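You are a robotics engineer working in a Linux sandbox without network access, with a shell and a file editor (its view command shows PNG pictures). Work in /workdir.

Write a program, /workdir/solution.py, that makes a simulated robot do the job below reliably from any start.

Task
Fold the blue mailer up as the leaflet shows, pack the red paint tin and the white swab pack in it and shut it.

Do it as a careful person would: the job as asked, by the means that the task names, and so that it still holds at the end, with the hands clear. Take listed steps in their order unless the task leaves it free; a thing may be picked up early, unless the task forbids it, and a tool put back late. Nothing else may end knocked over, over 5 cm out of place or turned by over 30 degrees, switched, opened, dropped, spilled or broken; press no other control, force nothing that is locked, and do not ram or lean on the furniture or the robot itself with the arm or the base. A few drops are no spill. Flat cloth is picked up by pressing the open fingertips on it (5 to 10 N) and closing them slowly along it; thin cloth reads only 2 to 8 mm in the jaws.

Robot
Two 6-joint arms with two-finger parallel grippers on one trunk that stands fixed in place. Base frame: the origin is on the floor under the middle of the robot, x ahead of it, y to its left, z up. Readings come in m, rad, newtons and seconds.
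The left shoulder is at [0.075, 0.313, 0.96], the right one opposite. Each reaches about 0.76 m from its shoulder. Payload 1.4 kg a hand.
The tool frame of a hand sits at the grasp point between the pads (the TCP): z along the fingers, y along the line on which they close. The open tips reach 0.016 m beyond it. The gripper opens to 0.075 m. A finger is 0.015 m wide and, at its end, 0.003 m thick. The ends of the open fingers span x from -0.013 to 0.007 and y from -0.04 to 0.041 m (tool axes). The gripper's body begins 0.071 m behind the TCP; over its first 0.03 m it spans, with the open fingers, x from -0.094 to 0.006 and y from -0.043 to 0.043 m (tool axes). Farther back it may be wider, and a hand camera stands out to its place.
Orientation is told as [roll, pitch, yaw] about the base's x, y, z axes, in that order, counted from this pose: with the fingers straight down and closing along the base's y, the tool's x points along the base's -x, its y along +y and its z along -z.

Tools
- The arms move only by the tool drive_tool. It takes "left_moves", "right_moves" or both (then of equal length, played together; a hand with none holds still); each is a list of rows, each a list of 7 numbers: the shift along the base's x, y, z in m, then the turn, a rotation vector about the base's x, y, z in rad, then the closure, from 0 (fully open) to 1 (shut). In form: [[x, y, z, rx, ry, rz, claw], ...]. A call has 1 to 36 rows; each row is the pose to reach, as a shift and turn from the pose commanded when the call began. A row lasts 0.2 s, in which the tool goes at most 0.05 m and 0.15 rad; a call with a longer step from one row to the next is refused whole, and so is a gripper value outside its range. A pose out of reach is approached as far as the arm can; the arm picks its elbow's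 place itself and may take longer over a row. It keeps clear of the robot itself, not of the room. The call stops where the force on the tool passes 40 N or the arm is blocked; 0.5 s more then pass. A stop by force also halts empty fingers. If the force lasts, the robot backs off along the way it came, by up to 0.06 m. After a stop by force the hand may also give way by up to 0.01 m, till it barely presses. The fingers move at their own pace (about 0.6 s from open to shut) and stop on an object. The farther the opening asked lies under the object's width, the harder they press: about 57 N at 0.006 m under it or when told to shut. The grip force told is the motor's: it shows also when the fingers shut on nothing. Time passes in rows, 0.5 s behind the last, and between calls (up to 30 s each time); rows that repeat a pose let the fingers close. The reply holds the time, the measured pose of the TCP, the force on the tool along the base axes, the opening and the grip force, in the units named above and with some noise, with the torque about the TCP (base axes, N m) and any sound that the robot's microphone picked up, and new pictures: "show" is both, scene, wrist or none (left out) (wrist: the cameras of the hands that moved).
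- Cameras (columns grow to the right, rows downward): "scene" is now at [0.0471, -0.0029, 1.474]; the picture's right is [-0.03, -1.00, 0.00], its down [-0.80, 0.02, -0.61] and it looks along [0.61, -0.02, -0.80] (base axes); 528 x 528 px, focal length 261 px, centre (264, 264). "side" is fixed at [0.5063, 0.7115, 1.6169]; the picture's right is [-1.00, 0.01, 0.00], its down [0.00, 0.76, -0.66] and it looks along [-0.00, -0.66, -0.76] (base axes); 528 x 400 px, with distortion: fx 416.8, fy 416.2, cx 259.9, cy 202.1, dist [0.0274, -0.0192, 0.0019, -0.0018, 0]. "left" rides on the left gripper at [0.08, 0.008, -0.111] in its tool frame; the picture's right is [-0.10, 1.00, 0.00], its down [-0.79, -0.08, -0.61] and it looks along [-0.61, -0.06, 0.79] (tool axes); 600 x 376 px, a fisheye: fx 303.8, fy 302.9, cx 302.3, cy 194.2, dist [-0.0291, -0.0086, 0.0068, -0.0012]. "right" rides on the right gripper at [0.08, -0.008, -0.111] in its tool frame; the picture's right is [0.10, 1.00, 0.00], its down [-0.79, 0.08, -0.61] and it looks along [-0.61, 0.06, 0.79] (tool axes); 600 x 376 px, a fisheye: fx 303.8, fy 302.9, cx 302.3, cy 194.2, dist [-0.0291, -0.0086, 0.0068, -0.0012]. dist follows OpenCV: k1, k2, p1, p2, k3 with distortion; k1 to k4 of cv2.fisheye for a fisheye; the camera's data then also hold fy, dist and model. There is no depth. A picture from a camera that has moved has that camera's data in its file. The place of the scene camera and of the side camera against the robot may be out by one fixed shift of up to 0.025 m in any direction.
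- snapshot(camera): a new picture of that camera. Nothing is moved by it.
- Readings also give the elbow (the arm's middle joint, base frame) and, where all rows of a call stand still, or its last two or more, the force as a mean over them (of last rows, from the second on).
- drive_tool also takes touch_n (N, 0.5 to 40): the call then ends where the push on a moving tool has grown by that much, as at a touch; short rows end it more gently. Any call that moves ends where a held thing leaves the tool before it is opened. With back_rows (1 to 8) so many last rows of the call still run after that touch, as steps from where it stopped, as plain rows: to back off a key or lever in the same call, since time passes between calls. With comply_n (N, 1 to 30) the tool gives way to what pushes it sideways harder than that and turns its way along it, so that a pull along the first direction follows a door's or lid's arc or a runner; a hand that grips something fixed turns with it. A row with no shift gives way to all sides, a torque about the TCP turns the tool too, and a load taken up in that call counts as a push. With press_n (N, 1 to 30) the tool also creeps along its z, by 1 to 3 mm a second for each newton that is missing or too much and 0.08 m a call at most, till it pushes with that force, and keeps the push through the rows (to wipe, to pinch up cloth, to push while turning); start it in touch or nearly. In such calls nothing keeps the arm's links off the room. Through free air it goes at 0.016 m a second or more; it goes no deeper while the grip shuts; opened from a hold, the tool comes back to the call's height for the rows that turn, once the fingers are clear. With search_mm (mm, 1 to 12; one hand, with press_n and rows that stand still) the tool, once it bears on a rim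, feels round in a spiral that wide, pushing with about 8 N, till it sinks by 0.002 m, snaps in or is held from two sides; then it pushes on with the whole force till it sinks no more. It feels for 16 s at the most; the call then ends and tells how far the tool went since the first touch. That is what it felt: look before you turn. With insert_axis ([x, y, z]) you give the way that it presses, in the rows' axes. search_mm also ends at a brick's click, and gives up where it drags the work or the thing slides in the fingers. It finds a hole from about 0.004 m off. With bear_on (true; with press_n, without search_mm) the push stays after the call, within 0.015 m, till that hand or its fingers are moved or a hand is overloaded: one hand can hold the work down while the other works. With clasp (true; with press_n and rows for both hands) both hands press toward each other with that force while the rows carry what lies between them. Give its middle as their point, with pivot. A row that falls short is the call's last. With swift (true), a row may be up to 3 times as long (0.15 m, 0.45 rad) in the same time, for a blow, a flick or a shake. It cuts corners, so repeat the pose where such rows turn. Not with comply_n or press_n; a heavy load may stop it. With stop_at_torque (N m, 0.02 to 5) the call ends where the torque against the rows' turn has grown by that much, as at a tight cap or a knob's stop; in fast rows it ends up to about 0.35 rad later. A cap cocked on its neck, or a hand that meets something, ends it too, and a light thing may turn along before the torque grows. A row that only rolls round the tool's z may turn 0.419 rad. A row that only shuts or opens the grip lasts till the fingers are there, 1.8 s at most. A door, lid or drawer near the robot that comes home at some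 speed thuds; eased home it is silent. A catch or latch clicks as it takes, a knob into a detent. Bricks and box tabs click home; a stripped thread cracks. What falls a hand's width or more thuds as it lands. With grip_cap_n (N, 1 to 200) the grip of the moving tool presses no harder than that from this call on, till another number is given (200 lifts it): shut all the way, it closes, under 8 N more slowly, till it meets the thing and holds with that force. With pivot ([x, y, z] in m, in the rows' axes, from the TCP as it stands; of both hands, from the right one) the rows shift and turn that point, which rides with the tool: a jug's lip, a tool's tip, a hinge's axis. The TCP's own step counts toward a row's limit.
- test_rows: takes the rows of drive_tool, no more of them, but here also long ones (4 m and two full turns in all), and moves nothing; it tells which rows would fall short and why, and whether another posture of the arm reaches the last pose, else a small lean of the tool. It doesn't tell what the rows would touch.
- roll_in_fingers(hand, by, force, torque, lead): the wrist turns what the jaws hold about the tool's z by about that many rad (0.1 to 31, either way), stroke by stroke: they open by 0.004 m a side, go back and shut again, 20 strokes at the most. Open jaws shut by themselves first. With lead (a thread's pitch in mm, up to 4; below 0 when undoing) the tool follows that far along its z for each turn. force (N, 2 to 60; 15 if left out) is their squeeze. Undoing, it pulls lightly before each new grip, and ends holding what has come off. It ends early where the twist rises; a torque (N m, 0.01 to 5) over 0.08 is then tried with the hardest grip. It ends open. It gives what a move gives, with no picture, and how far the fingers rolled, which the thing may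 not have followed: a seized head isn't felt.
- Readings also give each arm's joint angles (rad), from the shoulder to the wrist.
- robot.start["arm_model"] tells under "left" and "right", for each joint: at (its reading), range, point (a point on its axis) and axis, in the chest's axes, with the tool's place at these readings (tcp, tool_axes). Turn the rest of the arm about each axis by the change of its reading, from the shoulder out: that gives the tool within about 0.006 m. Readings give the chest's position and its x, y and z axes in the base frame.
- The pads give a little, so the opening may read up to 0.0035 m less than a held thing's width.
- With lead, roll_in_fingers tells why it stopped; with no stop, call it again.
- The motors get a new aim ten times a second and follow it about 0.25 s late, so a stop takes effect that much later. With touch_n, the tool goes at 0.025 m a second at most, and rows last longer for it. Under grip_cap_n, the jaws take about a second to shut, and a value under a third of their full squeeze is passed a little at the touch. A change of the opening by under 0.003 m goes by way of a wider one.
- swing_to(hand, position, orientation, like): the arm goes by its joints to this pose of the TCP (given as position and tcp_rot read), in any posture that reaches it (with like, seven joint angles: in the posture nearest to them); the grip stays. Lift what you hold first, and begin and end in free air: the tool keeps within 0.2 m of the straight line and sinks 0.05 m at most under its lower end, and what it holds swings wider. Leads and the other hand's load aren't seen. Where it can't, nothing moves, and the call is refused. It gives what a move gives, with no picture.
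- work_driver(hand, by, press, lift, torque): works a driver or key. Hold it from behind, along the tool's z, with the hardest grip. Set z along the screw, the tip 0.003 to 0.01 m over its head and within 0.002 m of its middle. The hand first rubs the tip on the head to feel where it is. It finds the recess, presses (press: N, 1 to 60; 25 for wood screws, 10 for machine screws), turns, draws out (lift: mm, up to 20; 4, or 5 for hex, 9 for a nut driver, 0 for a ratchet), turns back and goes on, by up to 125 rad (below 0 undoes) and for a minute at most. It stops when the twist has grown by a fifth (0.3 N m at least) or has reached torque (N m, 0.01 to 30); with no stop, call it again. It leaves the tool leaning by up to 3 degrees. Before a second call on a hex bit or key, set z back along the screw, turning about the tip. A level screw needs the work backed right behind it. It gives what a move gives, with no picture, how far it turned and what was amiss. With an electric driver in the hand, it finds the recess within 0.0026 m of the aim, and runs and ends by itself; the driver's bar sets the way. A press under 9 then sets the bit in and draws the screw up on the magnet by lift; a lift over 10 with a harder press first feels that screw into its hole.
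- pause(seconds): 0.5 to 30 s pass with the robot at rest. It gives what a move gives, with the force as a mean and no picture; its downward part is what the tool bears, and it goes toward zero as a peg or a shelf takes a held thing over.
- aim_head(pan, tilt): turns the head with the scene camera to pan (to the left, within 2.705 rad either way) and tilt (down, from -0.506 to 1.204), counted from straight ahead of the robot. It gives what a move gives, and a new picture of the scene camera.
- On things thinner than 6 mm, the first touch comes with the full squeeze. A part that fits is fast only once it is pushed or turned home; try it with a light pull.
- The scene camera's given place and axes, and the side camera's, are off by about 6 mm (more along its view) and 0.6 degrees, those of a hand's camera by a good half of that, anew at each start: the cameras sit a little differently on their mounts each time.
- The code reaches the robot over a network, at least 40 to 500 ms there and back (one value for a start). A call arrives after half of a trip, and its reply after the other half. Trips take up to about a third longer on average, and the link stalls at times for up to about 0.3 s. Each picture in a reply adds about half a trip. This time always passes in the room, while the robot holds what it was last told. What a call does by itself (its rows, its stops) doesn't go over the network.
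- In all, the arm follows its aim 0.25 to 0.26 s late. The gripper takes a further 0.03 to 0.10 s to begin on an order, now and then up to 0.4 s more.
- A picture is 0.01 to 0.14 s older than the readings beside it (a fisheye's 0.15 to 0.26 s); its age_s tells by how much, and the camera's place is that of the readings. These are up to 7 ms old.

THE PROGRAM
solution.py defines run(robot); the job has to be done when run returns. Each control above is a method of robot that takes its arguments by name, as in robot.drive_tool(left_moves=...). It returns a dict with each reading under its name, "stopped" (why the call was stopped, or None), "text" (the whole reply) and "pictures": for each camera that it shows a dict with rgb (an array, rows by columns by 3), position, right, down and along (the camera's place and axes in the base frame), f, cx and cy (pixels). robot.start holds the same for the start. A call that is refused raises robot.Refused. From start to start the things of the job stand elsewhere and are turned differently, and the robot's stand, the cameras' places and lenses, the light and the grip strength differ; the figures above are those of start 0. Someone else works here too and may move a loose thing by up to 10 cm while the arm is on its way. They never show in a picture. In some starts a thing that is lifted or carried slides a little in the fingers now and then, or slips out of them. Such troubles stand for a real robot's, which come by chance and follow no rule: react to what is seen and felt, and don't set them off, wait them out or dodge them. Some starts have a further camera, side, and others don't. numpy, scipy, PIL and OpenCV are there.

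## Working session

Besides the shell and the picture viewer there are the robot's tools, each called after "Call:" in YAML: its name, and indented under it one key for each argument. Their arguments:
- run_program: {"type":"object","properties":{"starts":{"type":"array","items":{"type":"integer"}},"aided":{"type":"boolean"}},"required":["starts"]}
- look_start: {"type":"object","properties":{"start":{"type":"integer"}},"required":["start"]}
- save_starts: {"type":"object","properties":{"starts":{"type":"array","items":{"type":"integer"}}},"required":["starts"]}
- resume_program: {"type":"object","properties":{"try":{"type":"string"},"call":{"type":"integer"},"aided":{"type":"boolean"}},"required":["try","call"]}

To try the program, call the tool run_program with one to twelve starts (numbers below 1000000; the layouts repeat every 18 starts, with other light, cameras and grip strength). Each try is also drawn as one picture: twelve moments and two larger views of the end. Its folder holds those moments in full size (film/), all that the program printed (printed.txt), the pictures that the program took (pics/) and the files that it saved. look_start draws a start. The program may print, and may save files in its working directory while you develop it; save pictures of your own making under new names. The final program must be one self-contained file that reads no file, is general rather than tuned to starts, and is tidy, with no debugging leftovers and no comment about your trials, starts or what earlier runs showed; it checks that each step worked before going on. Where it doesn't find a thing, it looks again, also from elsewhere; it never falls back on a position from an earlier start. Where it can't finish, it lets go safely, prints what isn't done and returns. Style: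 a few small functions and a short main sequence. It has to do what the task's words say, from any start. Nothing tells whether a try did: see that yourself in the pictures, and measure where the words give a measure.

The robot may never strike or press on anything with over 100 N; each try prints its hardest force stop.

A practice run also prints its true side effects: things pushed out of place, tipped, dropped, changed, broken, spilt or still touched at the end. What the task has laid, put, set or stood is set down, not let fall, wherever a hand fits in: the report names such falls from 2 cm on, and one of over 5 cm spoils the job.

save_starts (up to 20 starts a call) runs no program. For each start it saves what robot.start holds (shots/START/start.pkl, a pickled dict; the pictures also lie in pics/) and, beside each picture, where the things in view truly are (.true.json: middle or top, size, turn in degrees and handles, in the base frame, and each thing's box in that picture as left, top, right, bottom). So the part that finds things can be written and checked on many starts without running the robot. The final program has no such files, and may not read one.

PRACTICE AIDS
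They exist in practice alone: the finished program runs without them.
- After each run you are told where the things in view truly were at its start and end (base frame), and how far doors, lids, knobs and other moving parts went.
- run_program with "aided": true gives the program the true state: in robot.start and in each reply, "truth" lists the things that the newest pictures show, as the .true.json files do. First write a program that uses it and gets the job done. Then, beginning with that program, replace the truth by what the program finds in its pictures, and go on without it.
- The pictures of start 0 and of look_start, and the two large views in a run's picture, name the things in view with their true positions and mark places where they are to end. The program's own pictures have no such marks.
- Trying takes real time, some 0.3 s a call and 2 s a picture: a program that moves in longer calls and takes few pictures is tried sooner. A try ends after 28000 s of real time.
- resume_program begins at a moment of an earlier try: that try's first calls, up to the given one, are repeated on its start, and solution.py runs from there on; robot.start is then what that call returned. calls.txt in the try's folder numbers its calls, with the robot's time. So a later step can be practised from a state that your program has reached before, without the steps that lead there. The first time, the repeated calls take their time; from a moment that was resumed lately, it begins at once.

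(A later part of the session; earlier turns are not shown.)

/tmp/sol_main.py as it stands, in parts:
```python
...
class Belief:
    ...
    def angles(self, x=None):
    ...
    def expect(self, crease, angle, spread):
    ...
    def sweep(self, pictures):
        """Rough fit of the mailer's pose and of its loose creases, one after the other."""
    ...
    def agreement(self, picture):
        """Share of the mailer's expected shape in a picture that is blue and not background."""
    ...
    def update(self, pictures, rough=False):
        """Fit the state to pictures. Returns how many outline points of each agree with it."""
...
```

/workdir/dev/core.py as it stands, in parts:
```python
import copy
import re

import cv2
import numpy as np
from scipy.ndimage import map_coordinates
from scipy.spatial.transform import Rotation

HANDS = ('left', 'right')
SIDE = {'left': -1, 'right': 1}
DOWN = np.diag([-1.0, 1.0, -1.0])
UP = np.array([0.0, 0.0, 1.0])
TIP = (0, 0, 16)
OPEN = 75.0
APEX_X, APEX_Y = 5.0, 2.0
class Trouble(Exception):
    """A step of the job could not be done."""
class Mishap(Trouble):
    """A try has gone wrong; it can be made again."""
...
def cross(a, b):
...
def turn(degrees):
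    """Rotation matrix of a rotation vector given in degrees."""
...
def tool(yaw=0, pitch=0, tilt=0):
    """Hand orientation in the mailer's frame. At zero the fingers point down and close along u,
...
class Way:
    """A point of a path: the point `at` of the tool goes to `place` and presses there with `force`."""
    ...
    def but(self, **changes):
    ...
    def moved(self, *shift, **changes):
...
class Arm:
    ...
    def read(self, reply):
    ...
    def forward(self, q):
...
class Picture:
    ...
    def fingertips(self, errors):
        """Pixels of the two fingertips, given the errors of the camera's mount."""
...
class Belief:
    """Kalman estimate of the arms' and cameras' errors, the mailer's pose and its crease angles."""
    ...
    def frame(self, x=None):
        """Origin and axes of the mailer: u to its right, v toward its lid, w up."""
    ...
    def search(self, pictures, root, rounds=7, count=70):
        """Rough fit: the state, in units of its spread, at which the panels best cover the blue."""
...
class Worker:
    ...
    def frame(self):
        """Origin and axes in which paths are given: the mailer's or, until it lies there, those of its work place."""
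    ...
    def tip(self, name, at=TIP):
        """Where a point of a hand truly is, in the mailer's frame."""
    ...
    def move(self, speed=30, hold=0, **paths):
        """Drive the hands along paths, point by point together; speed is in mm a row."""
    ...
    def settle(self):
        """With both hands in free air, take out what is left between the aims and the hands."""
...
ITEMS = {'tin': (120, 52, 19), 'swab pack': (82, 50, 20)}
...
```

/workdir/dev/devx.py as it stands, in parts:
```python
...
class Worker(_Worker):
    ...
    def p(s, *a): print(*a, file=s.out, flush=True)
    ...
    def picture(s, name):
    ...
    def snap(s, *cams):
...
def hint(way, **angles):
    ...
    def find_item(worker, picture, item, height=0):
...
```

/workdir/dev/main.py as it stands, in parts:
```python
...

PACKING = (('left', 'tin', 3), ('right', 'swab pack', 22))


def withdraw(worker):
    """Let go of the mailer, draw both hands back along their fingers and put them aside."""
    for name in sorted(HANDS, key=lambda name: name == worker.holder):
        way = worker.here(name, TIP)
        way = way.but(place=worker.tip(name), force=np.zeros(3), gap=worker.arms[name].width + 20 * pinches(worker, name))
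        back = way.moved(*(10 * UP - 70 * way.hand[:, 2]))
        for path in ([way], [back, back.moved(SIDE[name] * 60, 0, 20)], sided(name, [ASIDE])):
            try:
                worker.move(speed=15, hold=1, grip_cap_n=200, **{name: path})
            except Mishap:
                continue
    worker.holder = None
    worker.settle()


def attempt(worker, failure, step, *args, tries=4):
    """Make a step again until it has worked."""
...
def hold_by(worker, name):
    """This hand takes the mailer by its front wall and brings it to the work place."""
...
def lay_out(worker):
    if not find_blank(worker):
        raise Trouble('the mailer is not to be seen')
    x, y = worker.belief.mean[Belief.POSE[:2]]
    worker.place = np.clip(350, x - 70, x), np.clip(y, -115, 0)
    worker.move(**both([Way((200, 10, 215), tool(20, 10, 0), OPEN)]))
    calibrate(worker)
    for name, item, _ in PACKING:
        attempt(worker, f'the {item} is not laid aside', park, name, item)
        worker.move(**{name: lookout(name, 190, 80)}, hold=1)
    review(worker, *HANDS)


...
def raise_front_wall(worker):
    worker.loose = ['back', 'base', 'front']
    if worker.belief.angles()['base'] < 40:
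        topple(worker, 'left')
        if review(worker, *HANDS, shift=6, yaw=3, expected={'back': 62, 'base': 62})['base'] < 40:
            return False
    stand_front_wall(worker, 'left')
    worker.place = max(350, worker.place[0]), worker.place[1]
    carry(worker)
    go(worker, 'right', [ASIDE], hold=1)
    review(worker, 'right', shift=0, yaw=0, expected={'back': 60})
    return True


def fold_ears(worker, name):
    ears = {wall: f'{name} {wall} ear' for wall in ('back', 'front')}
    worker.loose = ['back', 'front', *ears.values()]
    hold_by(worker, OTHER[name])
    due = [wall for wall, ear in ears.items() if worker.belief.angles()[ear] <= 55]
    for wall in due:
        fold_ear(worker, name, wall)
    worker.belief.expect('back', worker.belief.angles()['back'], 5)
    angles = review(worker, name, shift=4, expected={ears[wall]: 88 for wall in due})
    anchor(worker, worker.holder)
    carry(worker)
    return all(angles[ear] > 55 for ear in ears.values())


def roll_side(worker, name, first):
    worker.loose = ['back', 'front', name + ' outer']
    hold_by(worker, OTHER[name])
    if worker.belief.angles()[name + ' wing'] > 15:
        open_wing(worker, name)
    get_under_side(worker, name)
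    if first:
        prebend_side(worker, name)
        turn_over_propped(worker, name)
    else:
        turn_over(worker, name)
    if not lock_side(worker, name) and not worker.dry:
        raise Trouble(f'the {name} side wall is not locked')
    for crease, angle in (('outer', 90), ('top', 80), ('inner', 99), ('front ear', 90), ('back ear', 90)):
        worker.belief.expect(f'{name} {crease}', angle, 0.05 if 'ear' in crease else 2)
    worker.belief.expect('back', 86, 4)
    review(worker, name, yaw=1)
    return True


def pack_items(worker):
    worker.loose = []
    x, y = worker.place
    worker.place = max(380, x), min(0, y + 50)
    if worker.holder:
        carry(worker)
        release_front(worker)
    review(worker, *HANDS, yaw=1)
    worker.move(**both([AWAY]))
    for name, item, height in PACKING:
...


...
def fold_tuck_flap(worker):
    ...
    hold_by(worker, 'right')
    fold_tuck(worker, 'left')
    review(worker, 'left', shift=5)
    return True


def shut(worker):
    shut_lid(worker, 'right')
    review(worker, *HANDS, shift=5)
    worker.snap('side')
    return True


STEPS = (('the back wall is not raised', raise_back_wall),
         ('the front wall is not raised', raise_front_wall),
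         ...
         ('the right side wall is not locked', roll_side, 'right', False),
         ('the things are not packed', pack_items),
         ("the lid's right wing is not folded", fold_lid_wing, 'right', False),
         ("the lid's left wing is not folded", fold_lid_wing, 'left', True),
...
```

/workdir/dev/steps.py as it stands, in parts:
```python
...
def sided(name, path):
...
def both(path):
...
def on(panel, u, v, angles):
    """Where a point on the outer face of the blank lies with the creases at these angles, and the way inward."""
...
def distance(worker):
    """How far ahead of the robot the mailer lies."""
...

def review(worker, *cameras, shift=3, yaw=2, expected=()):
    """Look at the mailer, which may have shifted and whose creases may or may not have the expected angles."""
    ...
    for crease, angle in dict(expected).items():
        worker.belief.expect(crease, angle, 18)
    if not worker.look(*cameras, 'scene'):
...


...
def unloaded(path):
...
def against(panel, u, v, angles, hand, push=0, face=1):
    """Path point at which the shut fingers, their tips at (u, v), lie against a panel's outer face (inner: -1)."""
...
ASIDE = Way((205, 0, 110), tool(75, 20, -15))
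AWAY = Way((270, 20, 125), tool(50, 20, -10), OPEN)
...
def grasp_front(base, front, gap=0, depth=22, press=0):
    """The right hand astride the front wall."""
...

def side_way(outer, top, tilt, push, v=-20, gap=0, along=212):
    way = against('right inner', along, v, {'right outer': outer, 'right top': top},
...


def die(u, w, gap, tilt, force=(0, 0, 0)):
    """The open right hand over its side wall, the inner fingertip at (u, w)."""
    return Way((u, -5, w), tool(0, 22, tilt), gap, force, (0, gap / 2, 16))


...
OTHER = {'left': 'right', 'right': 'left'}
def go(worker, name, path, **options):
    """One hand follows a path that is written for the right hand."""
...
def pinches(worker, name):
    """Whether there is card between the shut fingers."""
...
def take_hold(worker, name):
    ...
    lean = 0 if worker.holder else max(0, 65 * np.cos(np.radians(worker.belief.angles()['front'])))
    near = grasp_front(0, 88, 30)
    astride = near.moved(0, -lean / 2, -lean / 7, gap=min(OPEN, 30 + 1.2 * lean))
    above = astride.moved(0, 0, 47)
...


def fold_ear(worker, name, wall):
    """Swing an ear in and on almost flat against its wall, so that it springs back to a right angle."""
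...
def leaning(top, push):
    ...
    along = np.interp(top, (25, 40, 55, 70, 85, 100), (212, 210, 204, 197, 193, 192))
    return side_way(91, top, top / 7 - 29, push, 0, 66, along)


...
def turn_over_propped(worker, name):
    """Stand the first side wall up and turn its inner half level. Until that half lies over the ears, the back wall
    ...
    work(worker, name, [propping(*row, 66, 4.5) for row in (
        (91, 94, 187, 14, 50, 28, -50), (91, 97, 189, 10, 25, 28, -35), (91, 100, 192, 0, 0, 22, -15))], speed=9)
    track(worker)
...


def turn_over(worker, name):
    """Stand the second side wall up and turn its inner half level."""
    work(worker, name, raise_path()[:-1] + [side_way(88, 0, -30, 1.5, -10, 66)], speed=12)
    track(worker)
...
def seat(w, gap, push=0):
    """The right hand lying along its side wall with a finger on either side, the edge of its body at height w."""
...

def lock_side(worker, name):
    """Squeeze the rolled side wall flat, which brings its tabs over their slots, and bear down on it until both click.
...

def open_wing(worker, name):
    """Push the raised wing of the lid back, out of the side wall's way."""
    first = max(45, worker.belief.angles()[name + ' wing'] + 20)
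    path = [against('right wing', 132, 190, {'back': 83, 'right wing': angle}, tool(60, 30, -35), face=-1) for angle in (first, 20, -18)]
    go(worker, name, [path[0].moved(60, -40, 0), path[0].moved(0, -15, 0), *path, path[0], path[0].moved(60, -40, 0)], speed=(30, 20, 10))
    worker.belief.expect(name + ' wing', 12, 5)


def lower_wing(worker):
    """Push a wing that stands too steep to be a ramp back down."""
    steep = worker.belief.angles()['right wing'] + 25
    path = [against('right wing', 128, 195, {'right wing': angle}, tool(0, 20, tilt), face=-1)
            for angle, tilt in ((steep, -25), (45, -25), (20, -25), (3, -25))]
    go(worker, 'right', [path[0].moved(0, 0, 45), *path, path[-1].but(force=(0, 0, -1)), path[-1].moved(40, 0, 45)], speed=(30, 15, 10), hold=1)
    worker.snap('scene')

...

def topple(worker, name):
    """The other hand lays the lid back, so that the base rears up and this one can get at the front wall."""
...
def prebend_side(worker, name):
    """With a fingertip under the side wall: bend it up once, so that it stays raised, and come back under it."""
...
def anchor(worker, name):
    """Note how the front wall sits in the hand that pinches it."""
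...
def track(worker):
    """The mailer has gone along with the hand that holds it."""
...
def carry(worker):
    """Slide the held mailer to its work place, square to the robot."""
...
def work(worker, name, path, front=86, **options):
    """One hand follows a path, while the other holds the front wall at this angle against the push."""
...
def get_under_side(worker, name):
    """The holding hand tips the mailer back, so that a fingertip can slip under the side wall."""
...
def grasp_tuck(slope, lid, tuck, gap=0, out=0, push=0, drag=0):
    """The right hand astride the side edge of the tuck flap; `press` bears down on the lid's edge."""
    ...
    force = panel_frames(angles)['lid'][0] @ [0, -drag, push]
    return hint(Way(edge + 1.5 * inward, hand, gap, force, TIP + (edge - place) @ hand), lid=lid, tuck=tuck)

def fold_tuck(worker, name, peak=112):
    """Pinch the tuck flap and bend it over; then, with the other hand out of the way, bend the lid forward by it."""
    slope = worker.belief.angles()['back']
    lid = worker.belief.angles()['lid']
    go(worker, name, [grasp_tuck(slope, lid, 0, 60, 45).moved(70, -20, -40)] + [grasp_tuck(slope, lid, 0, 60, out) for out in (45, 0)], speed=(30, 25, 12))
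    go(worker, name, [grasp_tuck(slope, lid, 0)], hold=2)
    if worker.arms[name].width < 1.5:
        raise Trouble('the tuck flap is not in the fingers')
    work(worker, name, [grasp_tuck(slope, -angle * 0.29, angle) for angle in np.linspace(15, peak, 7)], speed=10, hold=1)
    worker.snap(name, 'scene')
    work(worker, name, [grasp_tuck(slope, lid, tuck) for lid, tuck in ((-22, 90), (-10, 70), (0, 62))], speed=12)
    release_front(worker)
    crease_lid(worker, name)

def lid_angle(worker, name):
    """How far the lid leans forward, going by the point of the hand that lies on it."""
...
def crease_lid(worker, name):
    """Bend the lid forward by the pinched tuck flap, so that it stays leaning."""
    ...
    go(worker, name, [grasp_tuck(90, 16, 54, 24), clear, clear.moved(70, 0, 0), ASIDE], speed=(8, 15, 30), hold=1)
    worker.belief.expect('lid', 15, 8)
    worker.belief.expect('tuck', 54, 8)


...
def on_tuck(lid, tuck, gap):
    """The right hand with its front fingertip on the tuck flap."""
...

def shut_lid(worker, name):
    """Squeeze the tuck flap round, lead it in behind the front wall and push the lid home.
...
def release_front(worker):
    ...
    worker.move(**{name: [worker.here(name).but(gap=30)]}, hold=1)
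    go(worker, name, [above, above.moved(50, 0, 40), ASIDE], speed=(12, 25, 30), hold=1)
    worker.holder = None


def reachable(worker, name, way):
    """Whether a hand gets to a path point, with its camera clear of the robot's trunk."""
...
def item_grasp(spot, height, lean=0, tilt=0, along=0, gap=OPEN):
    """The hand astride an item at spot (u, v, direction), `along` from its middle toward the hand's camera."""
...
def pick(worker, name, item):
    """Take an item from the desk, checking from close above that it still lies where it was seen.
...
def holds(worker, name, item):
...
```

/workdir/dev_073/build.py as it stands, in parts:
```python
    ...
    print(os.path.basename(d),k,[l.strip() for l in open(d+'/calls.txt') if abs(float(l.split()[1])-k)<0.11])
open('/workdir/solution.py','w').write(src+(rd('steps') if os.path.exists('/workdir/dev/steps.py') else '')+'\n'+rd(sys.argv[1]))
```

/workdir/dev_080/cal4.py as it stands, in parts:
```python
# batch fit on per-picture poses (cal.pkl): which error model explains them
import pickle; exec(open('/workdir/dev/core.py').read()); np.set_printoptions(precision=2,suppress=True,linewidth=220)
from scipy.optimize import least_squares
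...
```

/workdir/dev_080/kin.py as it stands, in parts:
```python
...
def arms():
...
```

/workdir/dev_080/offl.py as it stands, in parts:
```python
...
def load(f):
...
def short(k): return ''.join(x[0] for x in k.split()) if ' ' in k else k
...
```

```bash
cd /workdir
cat > /tmp/o1.py <<'E'
import sys; sys.path.insert(0,'/workdir/dev')
from offl import *
from multiprocessing import Pool
cv2.setNumThreads(1)
def fit(B,P):
    B=copy.deepcopy(B); B.sweep(P); sup=[B.update([p])[0] for p in P]; ag=np.mean([B.agreement(p) for p in P]); return sum(sup)*ag**4,ag,B
def job(a):
    s,t,hyps=a
    f=min(glob.glob(f'/workdir/runs/081_start{s}/look*.pkl'),key=lambda f:abs(float(f.split('look')[1].split('_')[0])-t))
    B,P,d=load(f); out=f'{s} {t} T '+' '.join(f"{short(k)}={d['T'].get(k,-99):.0f}" for k in hyps[0])
    for h in hyps:
        b=copy.deepcopy(B)
        for k,(v,sp) in h.items(): b.expect(k,v,sp)
        t0=time.time(); sc,ag,b=fit(b,P); out+=f" | {sc:.0f} {ag:.2f} "+','.join(f"{b.angles()[k]:.0f}" for k in h)
    return out
H=[{'lid':(92,4),'tuck':(87,4)},{'lid':(55,12),'tuck':(45,15)},{'lid':(75,18),'tuck':(65,18)}]
W=[{'right wing':(10,18)},{'right wing':(40,25)},{'right wing':(75,18)}]
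J=[(s,t,H) for s,t in ((3,636),(27,805),(17,795),(23,660),(18,566),(32,591),(29,545))]+[(s,t,W) for s,t in ((17,544),(27,559),(3,424),(18,371),(23,422),(32,390),(29,350),(17,481),(27,496),(6,489),(2,389),(3,369),(18,320),(28,463))]
with Pool(8) as p: print('\n'.join(p.map(job,J)))
E
nproc; time python3 /tmp/o1.py; for s in 18 27 23 32 29 2 3 6 28 12 17; do echo "$s: $(grep -A1 -E 'F -?[0-9]+,-?[0-9]+,-(2[3-9]|3[0-9]) w(8|9|1[0-9])' runs/081_start$s/out.txt | grep -oE ',-(2[3-9]|3[0-9]) w[0-9]+|click, click' | tr '\n' ' ')"; done
```

```text
2
3 636 T lid=96 tuck=83 | 442 0.94 90,85 | 455 0.95 83,93 | 435 0.95 93,85
27 805 T lid=96 tuck=83 | 457 0.95 88,87 | 446 0.95 88,84 | 457 0.94 95,80
17 795 T lid=96 tuck=83 | 432 0.95 93,84 | 438 0.94 89,86 | 429 0.94 89,86
23 660 T lid=96 tuck=82 | 450 0.94 91,82 | 439 0.94 91,83 | 408 0.94 96,78
18 566 T lid=56 tuck=36 | 380 0.95 90,83 | 398 0.95 57,33 | 398 0.95 56,35
32 591 T lid=56 tuck=38 | 375 0.93 93,84 | 397 0.92 55,39 | 396 0.92 55,39
29 545 T lid=42 tuck=74 | 392 0.95 88,88 | 435 0.95 38,75 | 410 0.94 43,75
17 544 T rw=89 | 195 0.89 7 | 236 0.91 91 | 237 0.91 91
27 559 T rw=89 | 237 0.92 -71 | 266 0.94 91 | 266 0.94 91
3 424 T rw=11 | 242 0.94 12 | 241 0.94 12 | 227 0.94 82
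18 371 T rw=9 | 266 0.96 6 | 266 0.96 6 | 256 0.96 88
23 422 T rw=7 | 239 0.94 6 | 239 0.94 6 | 211 0.93 78
32 390 T rw=9 | 261 0.93 10 | 260 0.93 11 | 244 0.93 59
29 350 T rw=9 | 250 0.94 10 | 233 0.94 9 | 233 0.94 11
17 481 T rw=48 | 296 0.93 49 | 297 0.94 49 | 297 0.94 50
27 496 T rw=44 | 316 0.96 44 | 316 0.96 44 | 317 0.96 45
6 489 T rw=56 | 300 0.96 57 | 301 0.96 57 | 302 0.96 58
2 389 T rw=37 | 323 0.96 37 | 323 0.96 38 | 323 0.96 38
3 369 T rw=25 | 336 0.96 26 | 336 0.96 26 | 336 0.96 27
18 320 T rw=25 | 327 0.96 24 | 326 0.96 24 | 324 0.96 26
28 463 T rw=6 | 234 0.91 5 | 235 0.92 5 | 223 0.92 7
18: ,-31 w9 click, click ,-31 w15 ,-30 w9 click, click ,-29 w15 
27: ,-32 w8 ,-28 w14 click, click ,-33 w8 ,-29 w14 click, click 
23: ,-30 w8 ,-29 w14 click, click ,-35 w9 click, click ,-31 w15 
32: ,-31 w8 ,-29 w14 click, click ,-33 w8 ,-30 w14 click, click 
29: ,-33 w8 ,-31 w14 click, click ,-30 w8 click, click ,-28 w14 
2: ,-36 w8 ,-31 w14 click, click ,-33 w8 ,-33 w14 ,-35 w9 click, click ,-34 w15 
3: ,-31 w9 click, click ,-27 w15 ,-30 w9 click, click ,-29 w15 
6: ,-32 w9 click, click ,-30 w14 
28: ,-32 w9 click, click ,-30 w15 ,-36 w9 click, click ,-30 w9 ,-30 w15 ,-37 w9 ,-36 w14 ,-33 w9 ,-34 w14 
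12: ,-31 w8 ,-29 w14 ,-33 w9 ,-32 w14 ,-32 w9 ,-30 w15 click, click ,-24 w15 ,-23 w14 
17: ,-31 w9 click, click ,-30 w15 ,-35 w8 click, click ,-33 w14 
real	1m11.758s
user	2m15.374s
sys	0m0.652s
```

```bash
cd /workdir; cp -r dev dev_081; python3 - <<'E'
import re
def sub(fn,a,b,n=1):
    s=open(fn).read(); assert s.count(a)>=1,(fn,a); open(fn,'w').write(s.replace(a,b) if n==0 else s.replace(a,b,n))
def func(fn,name,new):
    s=open(fn).read(); m=re.search(r'^def %s\(.*?(?=^\n\n(?:def |[A-Z_]+ =|class |# )|^\ndef |\Z)'%name,s,re.S|re.M); assert m,name
    open(fn,'w').write(s[:m.start()]+new.strip('\n')+'\n'+s[m.end():])
S='dev/steps.py'; M='dev/main.py'
open('/tmp/ed.py','w').write('''import re
def sub(fn,a,b,n=1):
    s=open(fn).read(); assert s.count(a)>=1,(fn,a); open(fn,'w').write(s.replace(a,b) if n==0 else s.replace(a,b,n))
def func(fn,name,new):
    s=open(fn).read(); m=re.search(r'^def %s\\(.*?(?=^\\n\\n(?:def |[A-Z_]+ =|class |# )|^\\ndef |\\Z)'%name,s,re.S|re.M); assert m,name
    open(fn,'w').write(s[:m.start()]+new.strip('\\n')+'\\n'+s[m.end():])
S='/workdir/dev/steps.py'; M='/workdir/dev/main.py'; C='/workdir/dev/core.py'; X='/workdir/dev/devx.py'
''')
sub(S,'shift=3, yaw=2, expected=()):','shift=3, yaw=2, expected=(), spread=18):')
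sub(S,'worker.belief.expect(crease, angle, 18)','worker.belief.expect(crease, angle, spread)')
# second side and die: the hand's bulge keeps clear of the wing
func(S,'side_way','''
def side_way(outer, top, tilt, push, v=-20, gap=0, along=212, pitch=22):
    way = against('right inner', along, v, {'right outer': outer, 'right top': top},
                  tool(0, np.interp(outer, (30, 80), (0, pitch)), tilt), push)
    return way.but(gap=gap, at=(0, gap / 2, 16))
''')
sub(S,"Way((u, -5, w), tool(0, 22, tilt)","Way((u, -7, w), tool(0, 30, tilt)")
sub(S,"top / 7 - 29, push, 0, 66, along)","top / 7 - 29, push, 0, 66, along, 30)")
sub(S,"side_way(88, 0, -30, 1.5, -10, 66)]","side_way(88, 0, -30, 1.5, -10, 66, pitch=30)]")
sub(S,"(91, 100, 192, 0, 0, 22, -15)","(91, 100, 192, 0, 0, 28, -15)")
func(S,'lock_side','''
def bear_on_side(worker, name, push):
    """Squeeze the rolled side wall flat, which brings its tabs over their slots, and bear down on it.
    If they do not click, the jaws ease meanwhile, because their pads hold the inner half back."""
    arm, clicks = worker.arms[name], worker.clicks
    level = np.clip(worker.tip(name, seat(0, 0).at)[2], 66, 73)
    work(worker, name, [seat(level + 3, arm.gap), seat(level + 3, 0)], 91, speed=4, hold=3)
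    tight = arm.width - 0.2
    if tight < 11:
        work(worker, name, [seat(level + 3, tight + 4.5)], 91, hold=1)
        work(worker, name, [seat(level + 3, tight)], 91, hold=2)
        work(worker, name, [seat(level, tight, push)], 91, hold=8)
        worker.snap('scene')
        if worker.clicks < clicks + 2:
            push += np.clip(32 - worker.reply[name + '_contact_force'][2], -4, 4)
            work(worker, name, [seat(level, tight, push).but(gap=15)], 91, hold=4)
    worker.snap('scene')
    work(worker, name, [seat(level, 22, 3)], speed=4, hold=1)


def lock_side(worker, name):
    """Roll the inner half of the side wall down between the fingers and press it until both its tabs click."""
    clicks = worker.clicks
    work(worker, name, [die(58, 56, 56, -10, (0, 0, -3)), die(62, 46, 44, -3, (2, 0, -2))], speed=6)
    work(worker, name, [die(68, 32, 34, 0, (2, 0, -1)), die(73, 28, 29, 0, (1, 0, 0)), seat(71, 28), seat(68, 28, 3)], speed=6)
    track(worker)
    worker.snap('scene')
    for push in (21, 23, 21, 24, 22):
        with contextlib.suppress(Mishap):
            bear_on_side(worker, name, push)
        if worker.clicks >= clicks + 2:
            for crease, angle in (('outer', 90), ('top', 88), ('inner', 91), ('front ear', 90), ('back ear', 90)):
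                worker.belief.expect(f'{name} {crease}', angle, 0.05)
            worker.belief.expect('back', 86, 4)
            break
    clear = seat(75, 30)
    work(worker, name, [clear, clear.moved(0, -15, 70, hand=tool(0, 30, 0)), ASIDE], speed=(8, 20, 30), hold=1)


def locked(worker, name):
    return worker.belief.angles()[name + ' inner'] > 80
''')
func(S,'open_wing','''
def open_wing(worker, name):
    """Push a wing of the lid back, out of the hands' way, if it stands forward. Returns whether it was back already."""
    angle = review(worker, name, shift=1, yaw=1, expected={name + ' wing': 35}, spread=24)[name + ' wing']
    if angle < 13:
        return True
    first = max(45, angle + 20)
    path = [against('right wing', 129, 190, {'back': 83, 'right wing': angle}, tool(60, 30, -35), face=-1)
            for angle in (first, first / 2, 0, -30)]
    aside = path[0].moved(60, -40, 0)
    go(worker, name, [aside, path[0].moved(0, -15, 0), *path], speed=(30, 20, 10), hold=1)
    worker.snap('scene')
    go(worker, name, [path[2], path[1].moved(20, -15, 0), ASIDE], speed=(10, 20, 30), hold=1)
    return False
''')
sub(S,"near = grasp_front(0, 88, 30)\n","near = grasp_front(0, 88, 30)\n")
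sub(S,"gap=min(OPEN, 30 + 1.2 * lean))","gap=min(OPEN, 30 + 1.5 * lean))")
sub(S,"    worker.holder = None\n\n\ndef reachable","    worker.holder = None\n\n\ndef reachable")
sub(S,"def topple(worker, name):",'''def shove(worker, room):
    """Push the mailer away from the robot by the foot of its back wall."""
    foot = against('back', 0, 73, {'back': worker.belief.angles()['back']}, tool(-90, 35, 25), face=-1)
    near, far = foot.moved(0, -20, 0), foot.moved(0, room, 0)
    worker.move(speed=(30, 15, 6, 15), left=[near.moved(0, -20, 80), near, far, near, near.moved(-40, -20, 90)])
    worker.move(left=sided('left', [ASIDE]), hold=1)
    worker.belief.mean[Belief.POSE[0]] += room
    review(worker, *HANDS, shift=8, yaw=4)


def topple(worker, name):''')
# tuck flap
func(S,'fold_tuck','''
def fold_tuck(worker, name, peak=112):
    """Pinch the tuck flap and bend it over."""
    slope, lid, tuck = (worker.belief.angles()[crease] for crease in ('back', 'lid', 'tuck'))
    outside, astride = (grasp_tuck(slope, lid, tuck, 60, out) for out in (45, 0))
    go(worker, name, [outside.moved(70, -20, -40), outside, astride], speed=(30, 25, 12))
    go(worker, name, [astride.but(gap=0)], hold=2)
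    if not pinches(worker, name):
        raise Mishap('the tuck flap is not in the fingers')
    work(worker, name, [grasp_tuck(slope, -angle * 0.29, angle) for angle in np.linspace(tuck + 15, peak, 7)], speed=10, hold=1)
    worker.snap(name, 'scene')
    work(worker, name, [grasp_tuck(slope, lid, tuck) for lid, tuck in ((-22, 90), (-10, 70), (0, 62))], speed=12)
''')
sub(S,"lid=lid, tuck=tuck)\n\ndef fold_tuck","lid=lid, tuck=tuck)\n\n\ndef fold_tuck")
sub(S,'''    worker.belief.expect('lid', 15, 8)
    worker.belief.expect('tuck', 54, 8)
''','')
func(S,'on_lid','''
def on_lid(lid, pitch, gap, push=0, drag=0, along=214):
    """The right hand with its rear fingertip on the lid, which leans forward by this angle."""
    place, inward = on('lid', 0, along, {'back': 90, 'lid': lid})
    force = push * inward + drag * cross([1, 0, 0], inward)
    return hint(Way(place, tool(90, pitch, -15), gap, force, (0, -gap / 2, 16)), lid=lid)
''')
func(S,'wedge','''
def wedge(lid):
    """The right hand holding the lid and its sharply folded tuck flap between its fingertips."""
    return hint(on_lid(lid, lid - 20, 38, 0, 3, 207), lid=lid, tuck=116)
''')
func(S,'shut_lid','''
BACKSTOP = against('back', 0, 107, {'back': 90}, tool(25, -15, -60))
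BEHIND = [BACKSTOP.moved(150, 20, 25, hand=tool(35, 10, -50)), BACKSTOP.moved(70, 22, 5, hand=tool(25, -5, -60)),
          BACKSTOP.moved(0, 15, 0)]


def backed(worker, path, brace, **options):
    """The right hand follows a path, while the left stands behind the back wall, so that the mailer stays."""
    worker.move(speed=5, right=path, left=sided('left', [BACKSTOP.but(force=(0, -brace, 0))] * len(path)), **options)
    worker.snap('side', 'right')


def lead_in_tuck(worker):
    """Squeeze the tuck flap round and lead its edge in behind the front wall. The springy card
    pushes the fingers off their path, so each step makes up for the miss of the last."""
    angles = worker.belief.angles()
    lid = angles['back'] + angles['lid'] - 90
    first, lid, miss = on_tuck(lid, angles['tuck'], 60), min(lid, 25), np.zeros(3)
    worker.move(speed=(30, 25, 10), right=[first.moved(120, 0, 60), first.moved(0, 0, 35), first])
    backed(worker, [on_tuck(lid + 4, 75, 60), on_tuck(lid + 6, 95, 56), on_tuck(lid + 8, 110, 48), wedge(lid + 10)], 1, hold=1)
    way = wedge(lid + 10)
    for angle in (38, 46, 54, 61, 67, 71, 71, 71):
        miss = np.clip(miss + 0.7 * (worker.tip('right', way.at) - way.place), -22, 22)
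        way = wedge(angle)
        backed(worker, [way.moved(*-miss)], 2, hold=1)
        worker.p('WEDGE', angle, round(lid_angle(worker, 'right')), worker.tip('right', way.at) - way.place, miss)
        if lid_angle(worker, 'right') > 68:
            return
    raise Mishap('the tuck flap does not go in')


def shut_lid(worker):
    """Lead the tuck flap in and push the lid home."""
    go(worker, 'left', [*BEHIND, BACKSTOP], speed=(30, 25, 20, 8))
    lead_in_tuck(worker)
    path = [on_lid(*row) for row in ((73, 30, 40, 2), (77, 12, 40, 2), (83, 8, 20, 2), (92, 8, 20, 2))]
    backed(worker, path[:2], 0)
    backed(worker, path[2:] + [path[-1].but(force=(0, 0, -4))], 0, hold=2)
    worker.move(speed=(5, 5, 15, 30), right=unloaded([path[-1].moved(0, 0, w) for w in (0, 20, 140)] + [ASIDE.moved(0, 0, 80)]))
    go(worker, 'left', [*BEHIND[::-1], ASIDE], speed=(10, 25, 30), hold=1)
''')
sub(S,"    go(worker, name, [above, above.moved(50, 0, 40), ASIDE], speed=(12, 25, 30), hold=1)\n    worker.holder = None\n",
      "    go(worker, name, [above, above.moved(50, 0, 40), ASIDE], speed=(12, 25, 30), hold=1)\n    worker.holder = None\n    worker.belief.expect('front', 85, 2)\n")
# packing
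func(S,'put','''
def set_down(worker, name, item, way):
    """Lower the item until it lies flat. One that has swung round in the fingers lands on its end:
    then the hand draws it over that end."""
    way, length = way.but(gap=0), ITEMS[item][0]
    toward = way.hand[:, 0] * [1, 1, 0] / np.linalg.norm(way.hand[:2, 0])
    worker.move(speed=(10, 4), **{name: [way.moved(0, 0, w) for w in (6, -2)]}, hold=1)
    for _ in range(3):
        high = worker.tip(name)[2] - way.place[2]
        if high < 16 or not holds(worker, name, item):
            return
        worker.p('ON END', high)
        away = -0.3 * length * toward
        worker.move(speed=8, hold=1, **{name: [
            way.moved(*(high + 12) * UP), way.moved(*away + (high + 12) * UP), way.moved(*away + high * UP, force=(0, 0, -10)),
            way.moved(*0.5 * high * UP, force=(0, 0, -8)), way.moved(0, 0, -2)]})


def put(worker, name, item, way, route):
    """Carry the item along a route, set it down and draw the hand up. Returns whether it was still held."""
    worker.move(speed=20, **{name: [point.but(gap=0) for point in route]}, hold=1)
    if holds(worker, name, item):
        set_down(worker, name, item, way)
    if worker.dry: o, f = worker.frame(); SPOTS[item] = (o + f @ way.place, np.degrees(np.arctan2(*(f @ way.hand[:, 0])[1::-1])))
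    held, here = holds(worker, name, item), worker.here(name).but(gap=ITEMS[item][1] + 10)
    worker.move(**{name: [here]}, hold=2, grip_cap_n=200)
    worker.move(speed=(12, 25), **{name: [here.moved(0, 0, 25), here.but(place=[*here.place[:2], max(110, here.place[2] + 25)])]})
    return held
''')
func(S,'pack','''
def outside(worker, item, *cameras):
    """Whether the item is seen lying on the desk outside the mailer."""
    spots = (find_item(worker, worker.picture(camera), item) for camera in cameras)
    return any(spot and (abs(spot[0]) > 100 or abs(spot[1]) > 65) for spot in spots)


def pack(worker, name, item, height):
    """Lay an item lengthwise in the mailer, at this height. It comes in high and from the front, clear of the lid's
    wing, and the hand leans away from the lid."""
    s, (lean, _, along) = SIDE[name], pick(worker, name, item)
    if not 0 <= lean < 35:
        way = item_grasp((s * 260, 60, 90), 0, lean, 0, along)
        put(worker, name, item, way, [way.moved(0, 0, 20)])
        return False
    beside = item_grasp((s * 230, -15, 90 + 80 * s), 0, lean, 0, along)
    high = ITEMS[item][0] / 2 + 76
    worker.move(speed=20, **{name: [beside.moved(0, 0, w, gap=0) for w in (20, high)]}, hold=1)
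    review(worker, OTHER[name], shift=2, yaw=1)
    way = item_grasp((0, 2, 90 + 90 * s), height + 2, lean, 0, along)
    way = way.but(hand=turn([7, 0, 0]) @ way.hand)
    put(worker, name, item, way, [way.but(place=(s * 140, -25, high)), way.but(place=(s * 20, -20, high)), way.moved(0, -3, 75)])
    worker.snap(name, 'scene')
    go(worker, name, [ASIDE.moved(-70, -25, 10), AWAY], hold=1)
    review(worker, *HANDS, shift=4)
    return not outside(worker, item, 'scene', *HANDS)
''')
sub('dev/core.py','import copy\n','import contextlib\nimport copy\n')
func(M,'withdraw','''
def withdraw(worker):
    """Let go of the mailer, draw both hands back along their fingers and put them aside."""
    for name in sorted(HANDS, key=lambda name: name == worker.holder):
        way = worker.here(name, TIP)
        way = way.but(place=worker.tip(name), force=np.zeros(3), gap=min(OPEN, worker.arms[name].width + 14))
        back = way.moved(*(10 * UP - 70 * way.hand[:, 2]))
        for path in ([way], [back, back.moved(SIDE[name] * 60, 0, 20)], sided(name, [ASIDE])):
            with contextlib.suppress(Mishap):
                worker.move(speed=15, hold=1, grip_cap_n=200, **{name: path})
    worker.holder = None
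    worker.settle()
''')
sub(M,'''    if worker.belief.angles()['base'] < 40:
        topple''','''    if worker.belief.angles()['base'] < 40:
        if worker.belief.angles()['back'] < 45:
            attempt(worker, 'the back wall is not raised', raise_back_wall)
        if distance(worker) < 298:
            shove(worker, 310 - distance(worker))
        topple''')
func(M,'fold_ears','''
def fold_ears(worker, name, again=()):
    """Fold in those ears of a side that are not in yet, and those of the walls named."""
    ears = {wall: f'{name} {wall} ear' for wall in ('back', 'front')}
    worker.loose = ['back', 'front', *ears.values()]
    hold_by(worker, OTHER[name])
    due = [wall for wall, ear in ears.items() if worker.belief.angles()[ear] <= 55 or wall in again]
    for wall in due:
        fold_ear(worker, name, wall)
    worker.belief.expect('back', worker.belief.angles()['back'], 5)
    angles = review(worker, name, shift=4, expected={ears[wall]: 88 for wall in due})
    anchor(worker, worker.holder)
    carry(worker)
    return all(angles[ear] > 55 for ear in ears.values())


def clear_wing(worker, name):
    hold_by(worker, OTHER[name])
    for _ in range(3):
        if open_wing(worker, name):
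            return
''')
func(M,'roll_side','''
def roll_side(worker, name, first):
    worker.loose = ['back', 'front', name + ' outer']
    if locked(worker, name):
        return True
    if worker.belief.angles()[name + ' outer'] > 47:
        raise Trouble(f'the {name} side wall has sprung open')
    clear_wing(worker, name)
    if not first:
        attempt(worker, f'the {name} ears are not folded in', fold_ears, name, ['front'])
    get_under_side(worker, name)
    if first:
        prebend_side(worker, name)
        turn_over_propped(worker, name)
    else:
        turn_over(worker, name)
    lock_side(worker, name)
    if worker.dry: [worker.belief.expect(f'{name} {crease}', angle, 0.05) for crease, angle in (('outer', 90), ('top', 88), ('inner', 91), ('back ear', 90), ('front ear', 90))]; worker.belief.expect('back', 86, 4)
    if not locked(worker, name):
        raise Mishap('the tabs have not clicked')
    review(worker, name, yaw=1)
    return True
''')
func(M,'pack_items','''
def make_room(worker):
    """Bring the open box to where it is packed, and let go of it."""
    worker.loose = []
    clear_wing(worker, 'right')
    x, y = worker.place
    worker.place = max(380, x), min(0, y + 50)
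    carry(worker)
    release_front(worker)
    review(worker, *HANDS, yaw=1)
    worker.move(**both([AWAY]))
    return True
''')
sub(M,'''    fold_tuck(worker, 'left')
    review(worker, 'left', shift=5)
    return True''','''    fold_tuck(worker, 'left')
    release_front(worker)
    crease_lid(worker, 'left')
    return review(worker, 'left', shift=5, expected={'lid': 22, 'tuck': 50}, spread=9)['tuck'] > 25''')
func(M,'shut','''
def shut(worker):
    worker.loose = ['lid', 'tuck']
    shut_lid(worker)
    angles = review(worker, *HANDS, shift=5, expected={'lid': 78, 'tuck': 68})
    worker.snap('side')
    return angles['back'] + angles['lid'] > 163 and angles['tuck'] > 65
''')
sub(M,"         ('the things are not packed', pack_items),\n","         ('the box is not ready for packing', make_room),\n         ('the tin is not packed', pack, 'left', 'tin', 3),\n         ('the swab pack is not packed', pack, 'right', 'swab pack', 22),\n")
sub(M,"PACKING = (('left', 'tin', 3), ('right', 'swab pack', 22))\n\n\n","")
sub(M,"for name, item, _ in PACKING:","for name, item in zip(HANDS, ITEMS):")
E
grep -n "def fold_ear" -A14 dev/steps.py | head -20; python3 dev/build.py main && python3 dev/dry.py 10 c 2>&1 | sed -n '/roll_side left/,$p' | cut -c1-210 | grep -v "^leg.*\] {[^}]*} *$" | head -90
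```

```text
286:def fold_ear(worker, name, wall):
287-    """Swing an ear in and on almost flat against its wall, so that it springs back to a right angle."""
288-    slope = worker.belief.angles()[wall]
289-    if wall == 'back':
290-        path = ear_path(wall, min(slope, 73), [*range(0, 166, 15), 172])
291-        entry = [path[0].moved(70, 10, 50), path[0].moved(40, 18, 5), path[0].moved(0, 18, 0)]
292-        leave = [path[4].moved(70, -10, 30)]
293-    else:
294-        path = ear_path(wall, slope, [*range(0, 151, 15), 160])
295-        entry, leave = [path[0].moved(20, -15, 60), path[0].moved(0, -10, 0)], []
296-    go(worker, name, unloaded(entry) + path, speed=(30, 15, 15, 10))
297-    worker.snap('scene')
298-    go(worker, name, unloaded(path[-2:3:-1] + leave + [ASIDE]), speed=20)
299-
300-
== roll_side left True
leg 272 {'l': [-257, -52, 48]} {} [l plate 11]
leg 273 {'r': [62, -48, 84], 'l': [-257, -52, 38]} {} [l plate 11]
leg 274 {'l': [-247, -47, 8]} {} [l plate 13]
leg 276 {'r': [62, -63, 43], 'l': [-210, -30, 27]} {'left outer': 20, 'left top': 0} [l tip/left inner -8]
leg 319 {'l': [-58, -7, 56], 'r': [62, -63, 43]} {} [l tip/left inner -8] [l finger/left inner -11] [l body/left inner -5]
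leg 326 {'l': [-94, -26, 71], 'r': [62, -60, 43]} {} [l tip/left back ear -8] [l finger/left back ear -9]
leg 327 {'l': [-94, -26, 71], 'r': [62, -60, 43]} {} [l tip/left back ear -10] [l finger/left back ear -7]
leg 328 {'l': [-94, -26, 71], 'r': [62, -60, 43]} {} [l tip/left back ear -7] [l finger/left back ear -9]
leg 329 {'l': [-94, -26, 68], 'r': [62, -60, 43]} {} [l tip/left back ear -7] [l finger/left back ear -9]
leg 330 {'l': [-94, -26, 68], 'r': [62, -60, 43]} {} [l tip/left back ear -13] [l finger/left back ear -8]
leg 331 {'l': [-88, -26, 68], 'r': [62, -63, 43]} {} [l tip/left back ear -13] [l finger/left back ear -6]
leg 333 {'l': [-94, -26, 71], 'r': [62, -60, 43]} {} [l tip/left back ear -8] [l finger/left back ear -10]
leg 334 {'l': [-94, -26, 71], 'r': [62, -60, 43]} {} [l tip/left back ear -10] [l finger/left back ear -7]
leg 335 {'l': [-94, -26, 71], 'r': [62, -60, 43]} {} [l tip/left back ear -7] [l finger/left back ear -9]
leg 336 {'l': [-94, -26, 68], 'r': [62, -60, 43]} {} [l tip/left back ear -7] [l finger/left back ear -9]
leg 337 {'l': [-94, -26, 68], 'r': [62, -60, 43]} {} [l tip/left back ear -13] [l finger/left back ear -8]
leg 338 {'l': [-88, -26, 68], 'r': [62, -63, 43]} {} [l tip/left back ear -13] [l finger/left back ear -6]
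leg 340 {'l': [-94, -26, 71], 'r': [62, -60, 43]} {} [l tip/left back ear -8] [l finger/left back ear -10]
leg 341 {'l': [-94, -26, 71], 'r': [62, -60, 43]} {} [l tip/left back ear -10] [l finger/left back ear -7]
leg 342 {'l': [-94, -26, 71], 'r': [62, -60, 43]} {} [l tip/left back ear -7] [l finger/left back ear -9]
leg 343 {'l': [-94, -26, 68], 'r': [62, -60, 43]} {} [l tip/left back ear -7] [l finger/left back ear -9]
leg 344 {'l': [-94, -26, 68], 'r': [62, -60, 43]} {} [l tip/left back ear -13] [l finger/left back ear -8]
leg 345 {'l': [-88, -26, 68], 'r': [62, -63, 43]} {} [l tip/left back ear -13] [l finger/left back ear -6]
leg 347 {'l': [-94, -26, 71], 'r': [62, -60, 43]} {} [l tip/left back ear -8] [l finger/left back ear -10]
leg 348 {'l': [-94, -26, 71], 'r': [62, -60, 43]} {} [l tip/left back ear -10] [l finger/left back ear -7]
leg 349 {'l': [-94, -26, 71], 'r': [62, -60, 43]} {} [l tip/left back ear -7] [l finger/left back ear -9]
leg 350 {'l': [-94, -26, 68], 'r': [62, -60, 43]} {} [l tip/left back ear -7] [l finger/left back ear -9]
leg 351 {'l': [-94, -26, 68], 'r': [62, -60, 43]} {} [l tip/left back ear -13] [l finger/left back ear -8]
leg 352 {'l': [-88, -26, 68], 'r': [62, -63, 43]} {} [l tip/left back ear -13] [l finger/left back ear -6]
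leg 354 {'l': [-94, -26, 71], 'r': [62, -60, 43]} {} [l tip/left back ear -8] [l finger/left back ear -10]
leg 355 {'l': [-94, -26, 71], 'r': [62, -60, 43]} {} [l tip/left back ear -10] [l finger/left back ear -7]
leg 356 {'l': [-94, -26, 71], 'r': [62, -60, 43]} {} [l tip/left back ear -7] [l finger/left back ear -9]
leg 357 {'l': [-94, -26, 68], 'r': [62, -60, 43]} {} [l tip/left back ear -7] [l finger/left back ear -9]
leg 358 {'l': [-94, -26, 68], 'r': [62, -60, 43]} {} [l tip/left back ear -13] [l finger/left back ear -8]
leg 359 {'l': [-88, -26, 68], 'r': [62, -63, 43]} {} [l tip/left back ear -13] [l finger/left back ear -6]
== roll_side right False
leg 412 {'r': [83, -24, 24]} {'front': 88, 'right front ear': 120} [r body/right wing 4]
leg 413 {'r': [74, -29, 24]} {'front': 88, 'right front ear': 135} [r body/right wing 4]
leg 417 {'r': [74, -29, 24]} {'front': 88, 'right front ear': 135} [r body/right wing 4]
leg 418 {'r': [83, -24, 24]} {'front': 88, 'right front ear': 120} [r body/right wing 4]
leg 427 {'r': [257, -52, 48]} {} [r plate 11]
leg 428 {'l': [-62, -48, 84], 'r': [257, -52, 38]} {} [r plate 11]
leg 429 {'r': [247, -47, 8]} {} [r plate 13]
leg 431 {'l': [-62, -63, 43], 'r': [210, -30, 27]} {'right outer': 20, 'right top': 0} [r tip/right inner -8]
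leg 439 {'r': [108, -10, 115], 'l': [-62, -63, 43]} {'right outer': 88, 'right top': 0} [r plate 15]
leg 446 {'r': [58, -7, 56], 'l': [-62, -63, 43]} {} [r finger/right inner -13] [r body/right inner 2]
leg 448 {'r': [68, -7, 32], 'l': [-62, -63, 43]} {} [r finger/right wing -2]
leg 450 {'r': [86, -26, 71], 'l': [-62, -63, 43]} {} [r finger/right wing -3] [r body/right wing 5]
leg 451 {'r': [86, -26, 68], 'l': [-62, -63, 43]} {} [r finger/right wing -3]
leg 452 {'r': [86, -26, 71], 'l': [-62, -60, 43]} {} [r finger/right wing -3]
leg 453 {'r': [94, -26, 71], 'l': [-62, -60, 43]} {} [r finger/right wing -2] [r body/right wing 5] [r tip/right back ear -8] [r finger/right back ear -11]
leg 454 {'r': [94, -26, 71], 'l': [-62, -60, 43]} {} [r tip/right back ear -10] [r finger/right back ear -7] [r finger/right wing -2]
leg 455 {'r': [94, -26, 71], 'l': [-62, -60, 43]} {} [r tip/right back ear -8] [r finger/right back ear -12]
leg 456 {'r': [94, -26, 68], 'l': [-62, -60, 43]} {} [r tip/right back ear -8] [r finger/right back ear -13]
leg 457 {'r': [94, -26, 68], 'l': [-62, -60, 43]} {} [r tip/right back ear -13] [r finger/right back ear -8] [r finger/right wing -5]
leg 458 {'r': [88, -26, 68], 'l': [-62, -63, 43]} {} [r tip/right back ear -13] [r finger/right back ear -7] [r finger/right wing -5] [r body/right wing 4]
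leg 459 {'r': [88, -26, 71], 'l': [-62, -60, 43]} {} [r finger/right wing -3] [r body/right wing 5]
leg 460 {'r': [94, -26, 71], 'l': [-62, -60, 43]} {} [r tip/right back ear -9] [r finger/right back ear -12] [r finger/right wing -2] [r body/right wing 5]
leg 461 {'r': [94, -26, 71], 'l': [-62, -60, 43]} {} [r tip/right back ear -10] [r finger/right back ear -7] [r finger/right wing -2]
leg 462 {'r': [94, -26, 71], 'l': [-62, -60, 43]} {} [r tip/right back ear -8] [r finger/right back ear -12]
leg 463 {'r': [94, -26, 68], 'l': [-62, -60, 43]} {} [r tip/right back ear -8] [r finger/right back ear -13]
leg 464 {'r': [94, -26, 68], 'l': [-62, -60, 43]} {} [r tip/right back ear -13] [r finger/right back ear -8] [r finger/right wing -5]
leg 465 {'r': [88, -26, 68], 'l': [-62, -63, 43]} {} [r tip/right back ear -13] [r finger/right back ear -7] [r finger/right wing -5] [r body/right wing 4]
leg 466 {'r': [88, -26, 71], 'l': [-62, -60, 43]} {} [r finger/right wing -3] [r body/right wing 5]
leg 467 {'r': [94, -26, 71], 'l': [-62, -60, 43]} {} [r tip/right back ear -9] [r finger/right back ear -12] [r finger/right wing -2] [r body/right wing 5]
leg 468 {'r': [94, -26, 71], 'l': [-62, -60, 43]} {} [r tip/right back ear -10] [r finger/right back ear -7] [r finger/right wing -2]
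leg 469 {'r': [94, -26, 71], 'l': [-62, -60, 43]} {} [r tip/right back ear -8] [r finger/right back ear -12]
leg 470 {'r': [94, -26, 68], 'l': [-62, -60, 43]} {} [r tip/right back ear -8] [r finger/right back ear -13]
leg 471 {'r': [94, -26, 68], 'l': [-62, -60, 43]} {} [r tip/right back ear -13] [r finger/right back ear -8] [r finger/right wing -5]
leg 472 {'r': [88, -26, 68], 'l': [-62, -63, 43]} {} [r tip/right back ear -13] [r finger/right back ear -7] [r finger/right wing -5] [r body/right wing 4]
leg 473 {'r': [88, -26, 71], 'l': [-62, -60, 43]} {} [r finger/right wing -3] [r body/right wing 5]
leg 474 {'r': [94, -26, 71], 'l': [-62, -60, 43]} {} [r tip/right back ear -9] [r finger/right back ear -12] [r finger/right wing -2] [r body/right wing 5]
leg 475 {'r': [94, -26, 71], 'l': [-62, -60, 43]} {} [r tip/right back ear -10] [r finger/right back ear -7] [r finger/right wing -2]
leg 476 {'r': [94, -26, 71], 'l': [-62, -60, 43]} {} [r tip/right back ear -8] [r finger/right back ear -12]
leg 477 {'r': [94, -26, 68], 'l': [-62, -60, 43]} {} [r tip/right back ear -8] [r finger/right back ear -13]
leg 478 {'r': [94, -26, 68], 'l': [-62, -60, 43]} {} [r tip/right back ear -13] [r finger/right back ear -8] [r finger/right wing -5]
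leg 479 {'r': [88, -26, 68], 'l': [-62, -63, 43]} {} [r tip/right back ear -13] [r finger/right back ear -7] [r finger/right wing -5] [r body/right wing 4]
leg 480 {'r': [88, -26, 71], 'l': [-62, -60, 43]} {} [r finger/right wing -3] [r body/right wing 5]
leg 481 {'r': [94, -26, 71], 'l': [-62, -60, 43]} {} [r tip/right back ear -9] [r finger/right back ear -12] [r finger/right wing -2] [r body/right wing 5]
leg 482 {'r': [94, -26, 71], 'l': [-62, -60, 43]} {} [r tip/right back ear -10] [r finger/right back ear -7] [r finger/right wing -2]
leg 483 {'r': [94, -26, 71], 'l': [-62, -60, 43]} {} [r tip/right back ear -8] [r finger/right back ear -12]
leg 484 {'r': [94, -26, 68], 'l': [-62, -60, 43]} {} [r tip/right back ear -8] [r finger/right back ear -13]
leg 485 {'r': [94, -26, 68], 'l': [-62, -60, 43]} {} [r tip/right back ear -13] [r finger/right back ear -8] [r finger/right wing -5]
leg 486 {'r': [88, -26, 68], 'l': [-62, -63, 43]} {} [r tip/right back ear -13] [r finger/right back ear -7] [r finger/right wing -5] [r body/right wing 4]
leg 487 {'r': [84, -26, 75], 'l': [-62, -63, 43]} {} [r finger/right wing -3]
leg 488 {'r': [84, -41, 145], 'l': [-62, -63, 43]} {} [r finger/right wing -4]
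== make_room
== pack left tin 3
== pack right swab pack 22
```

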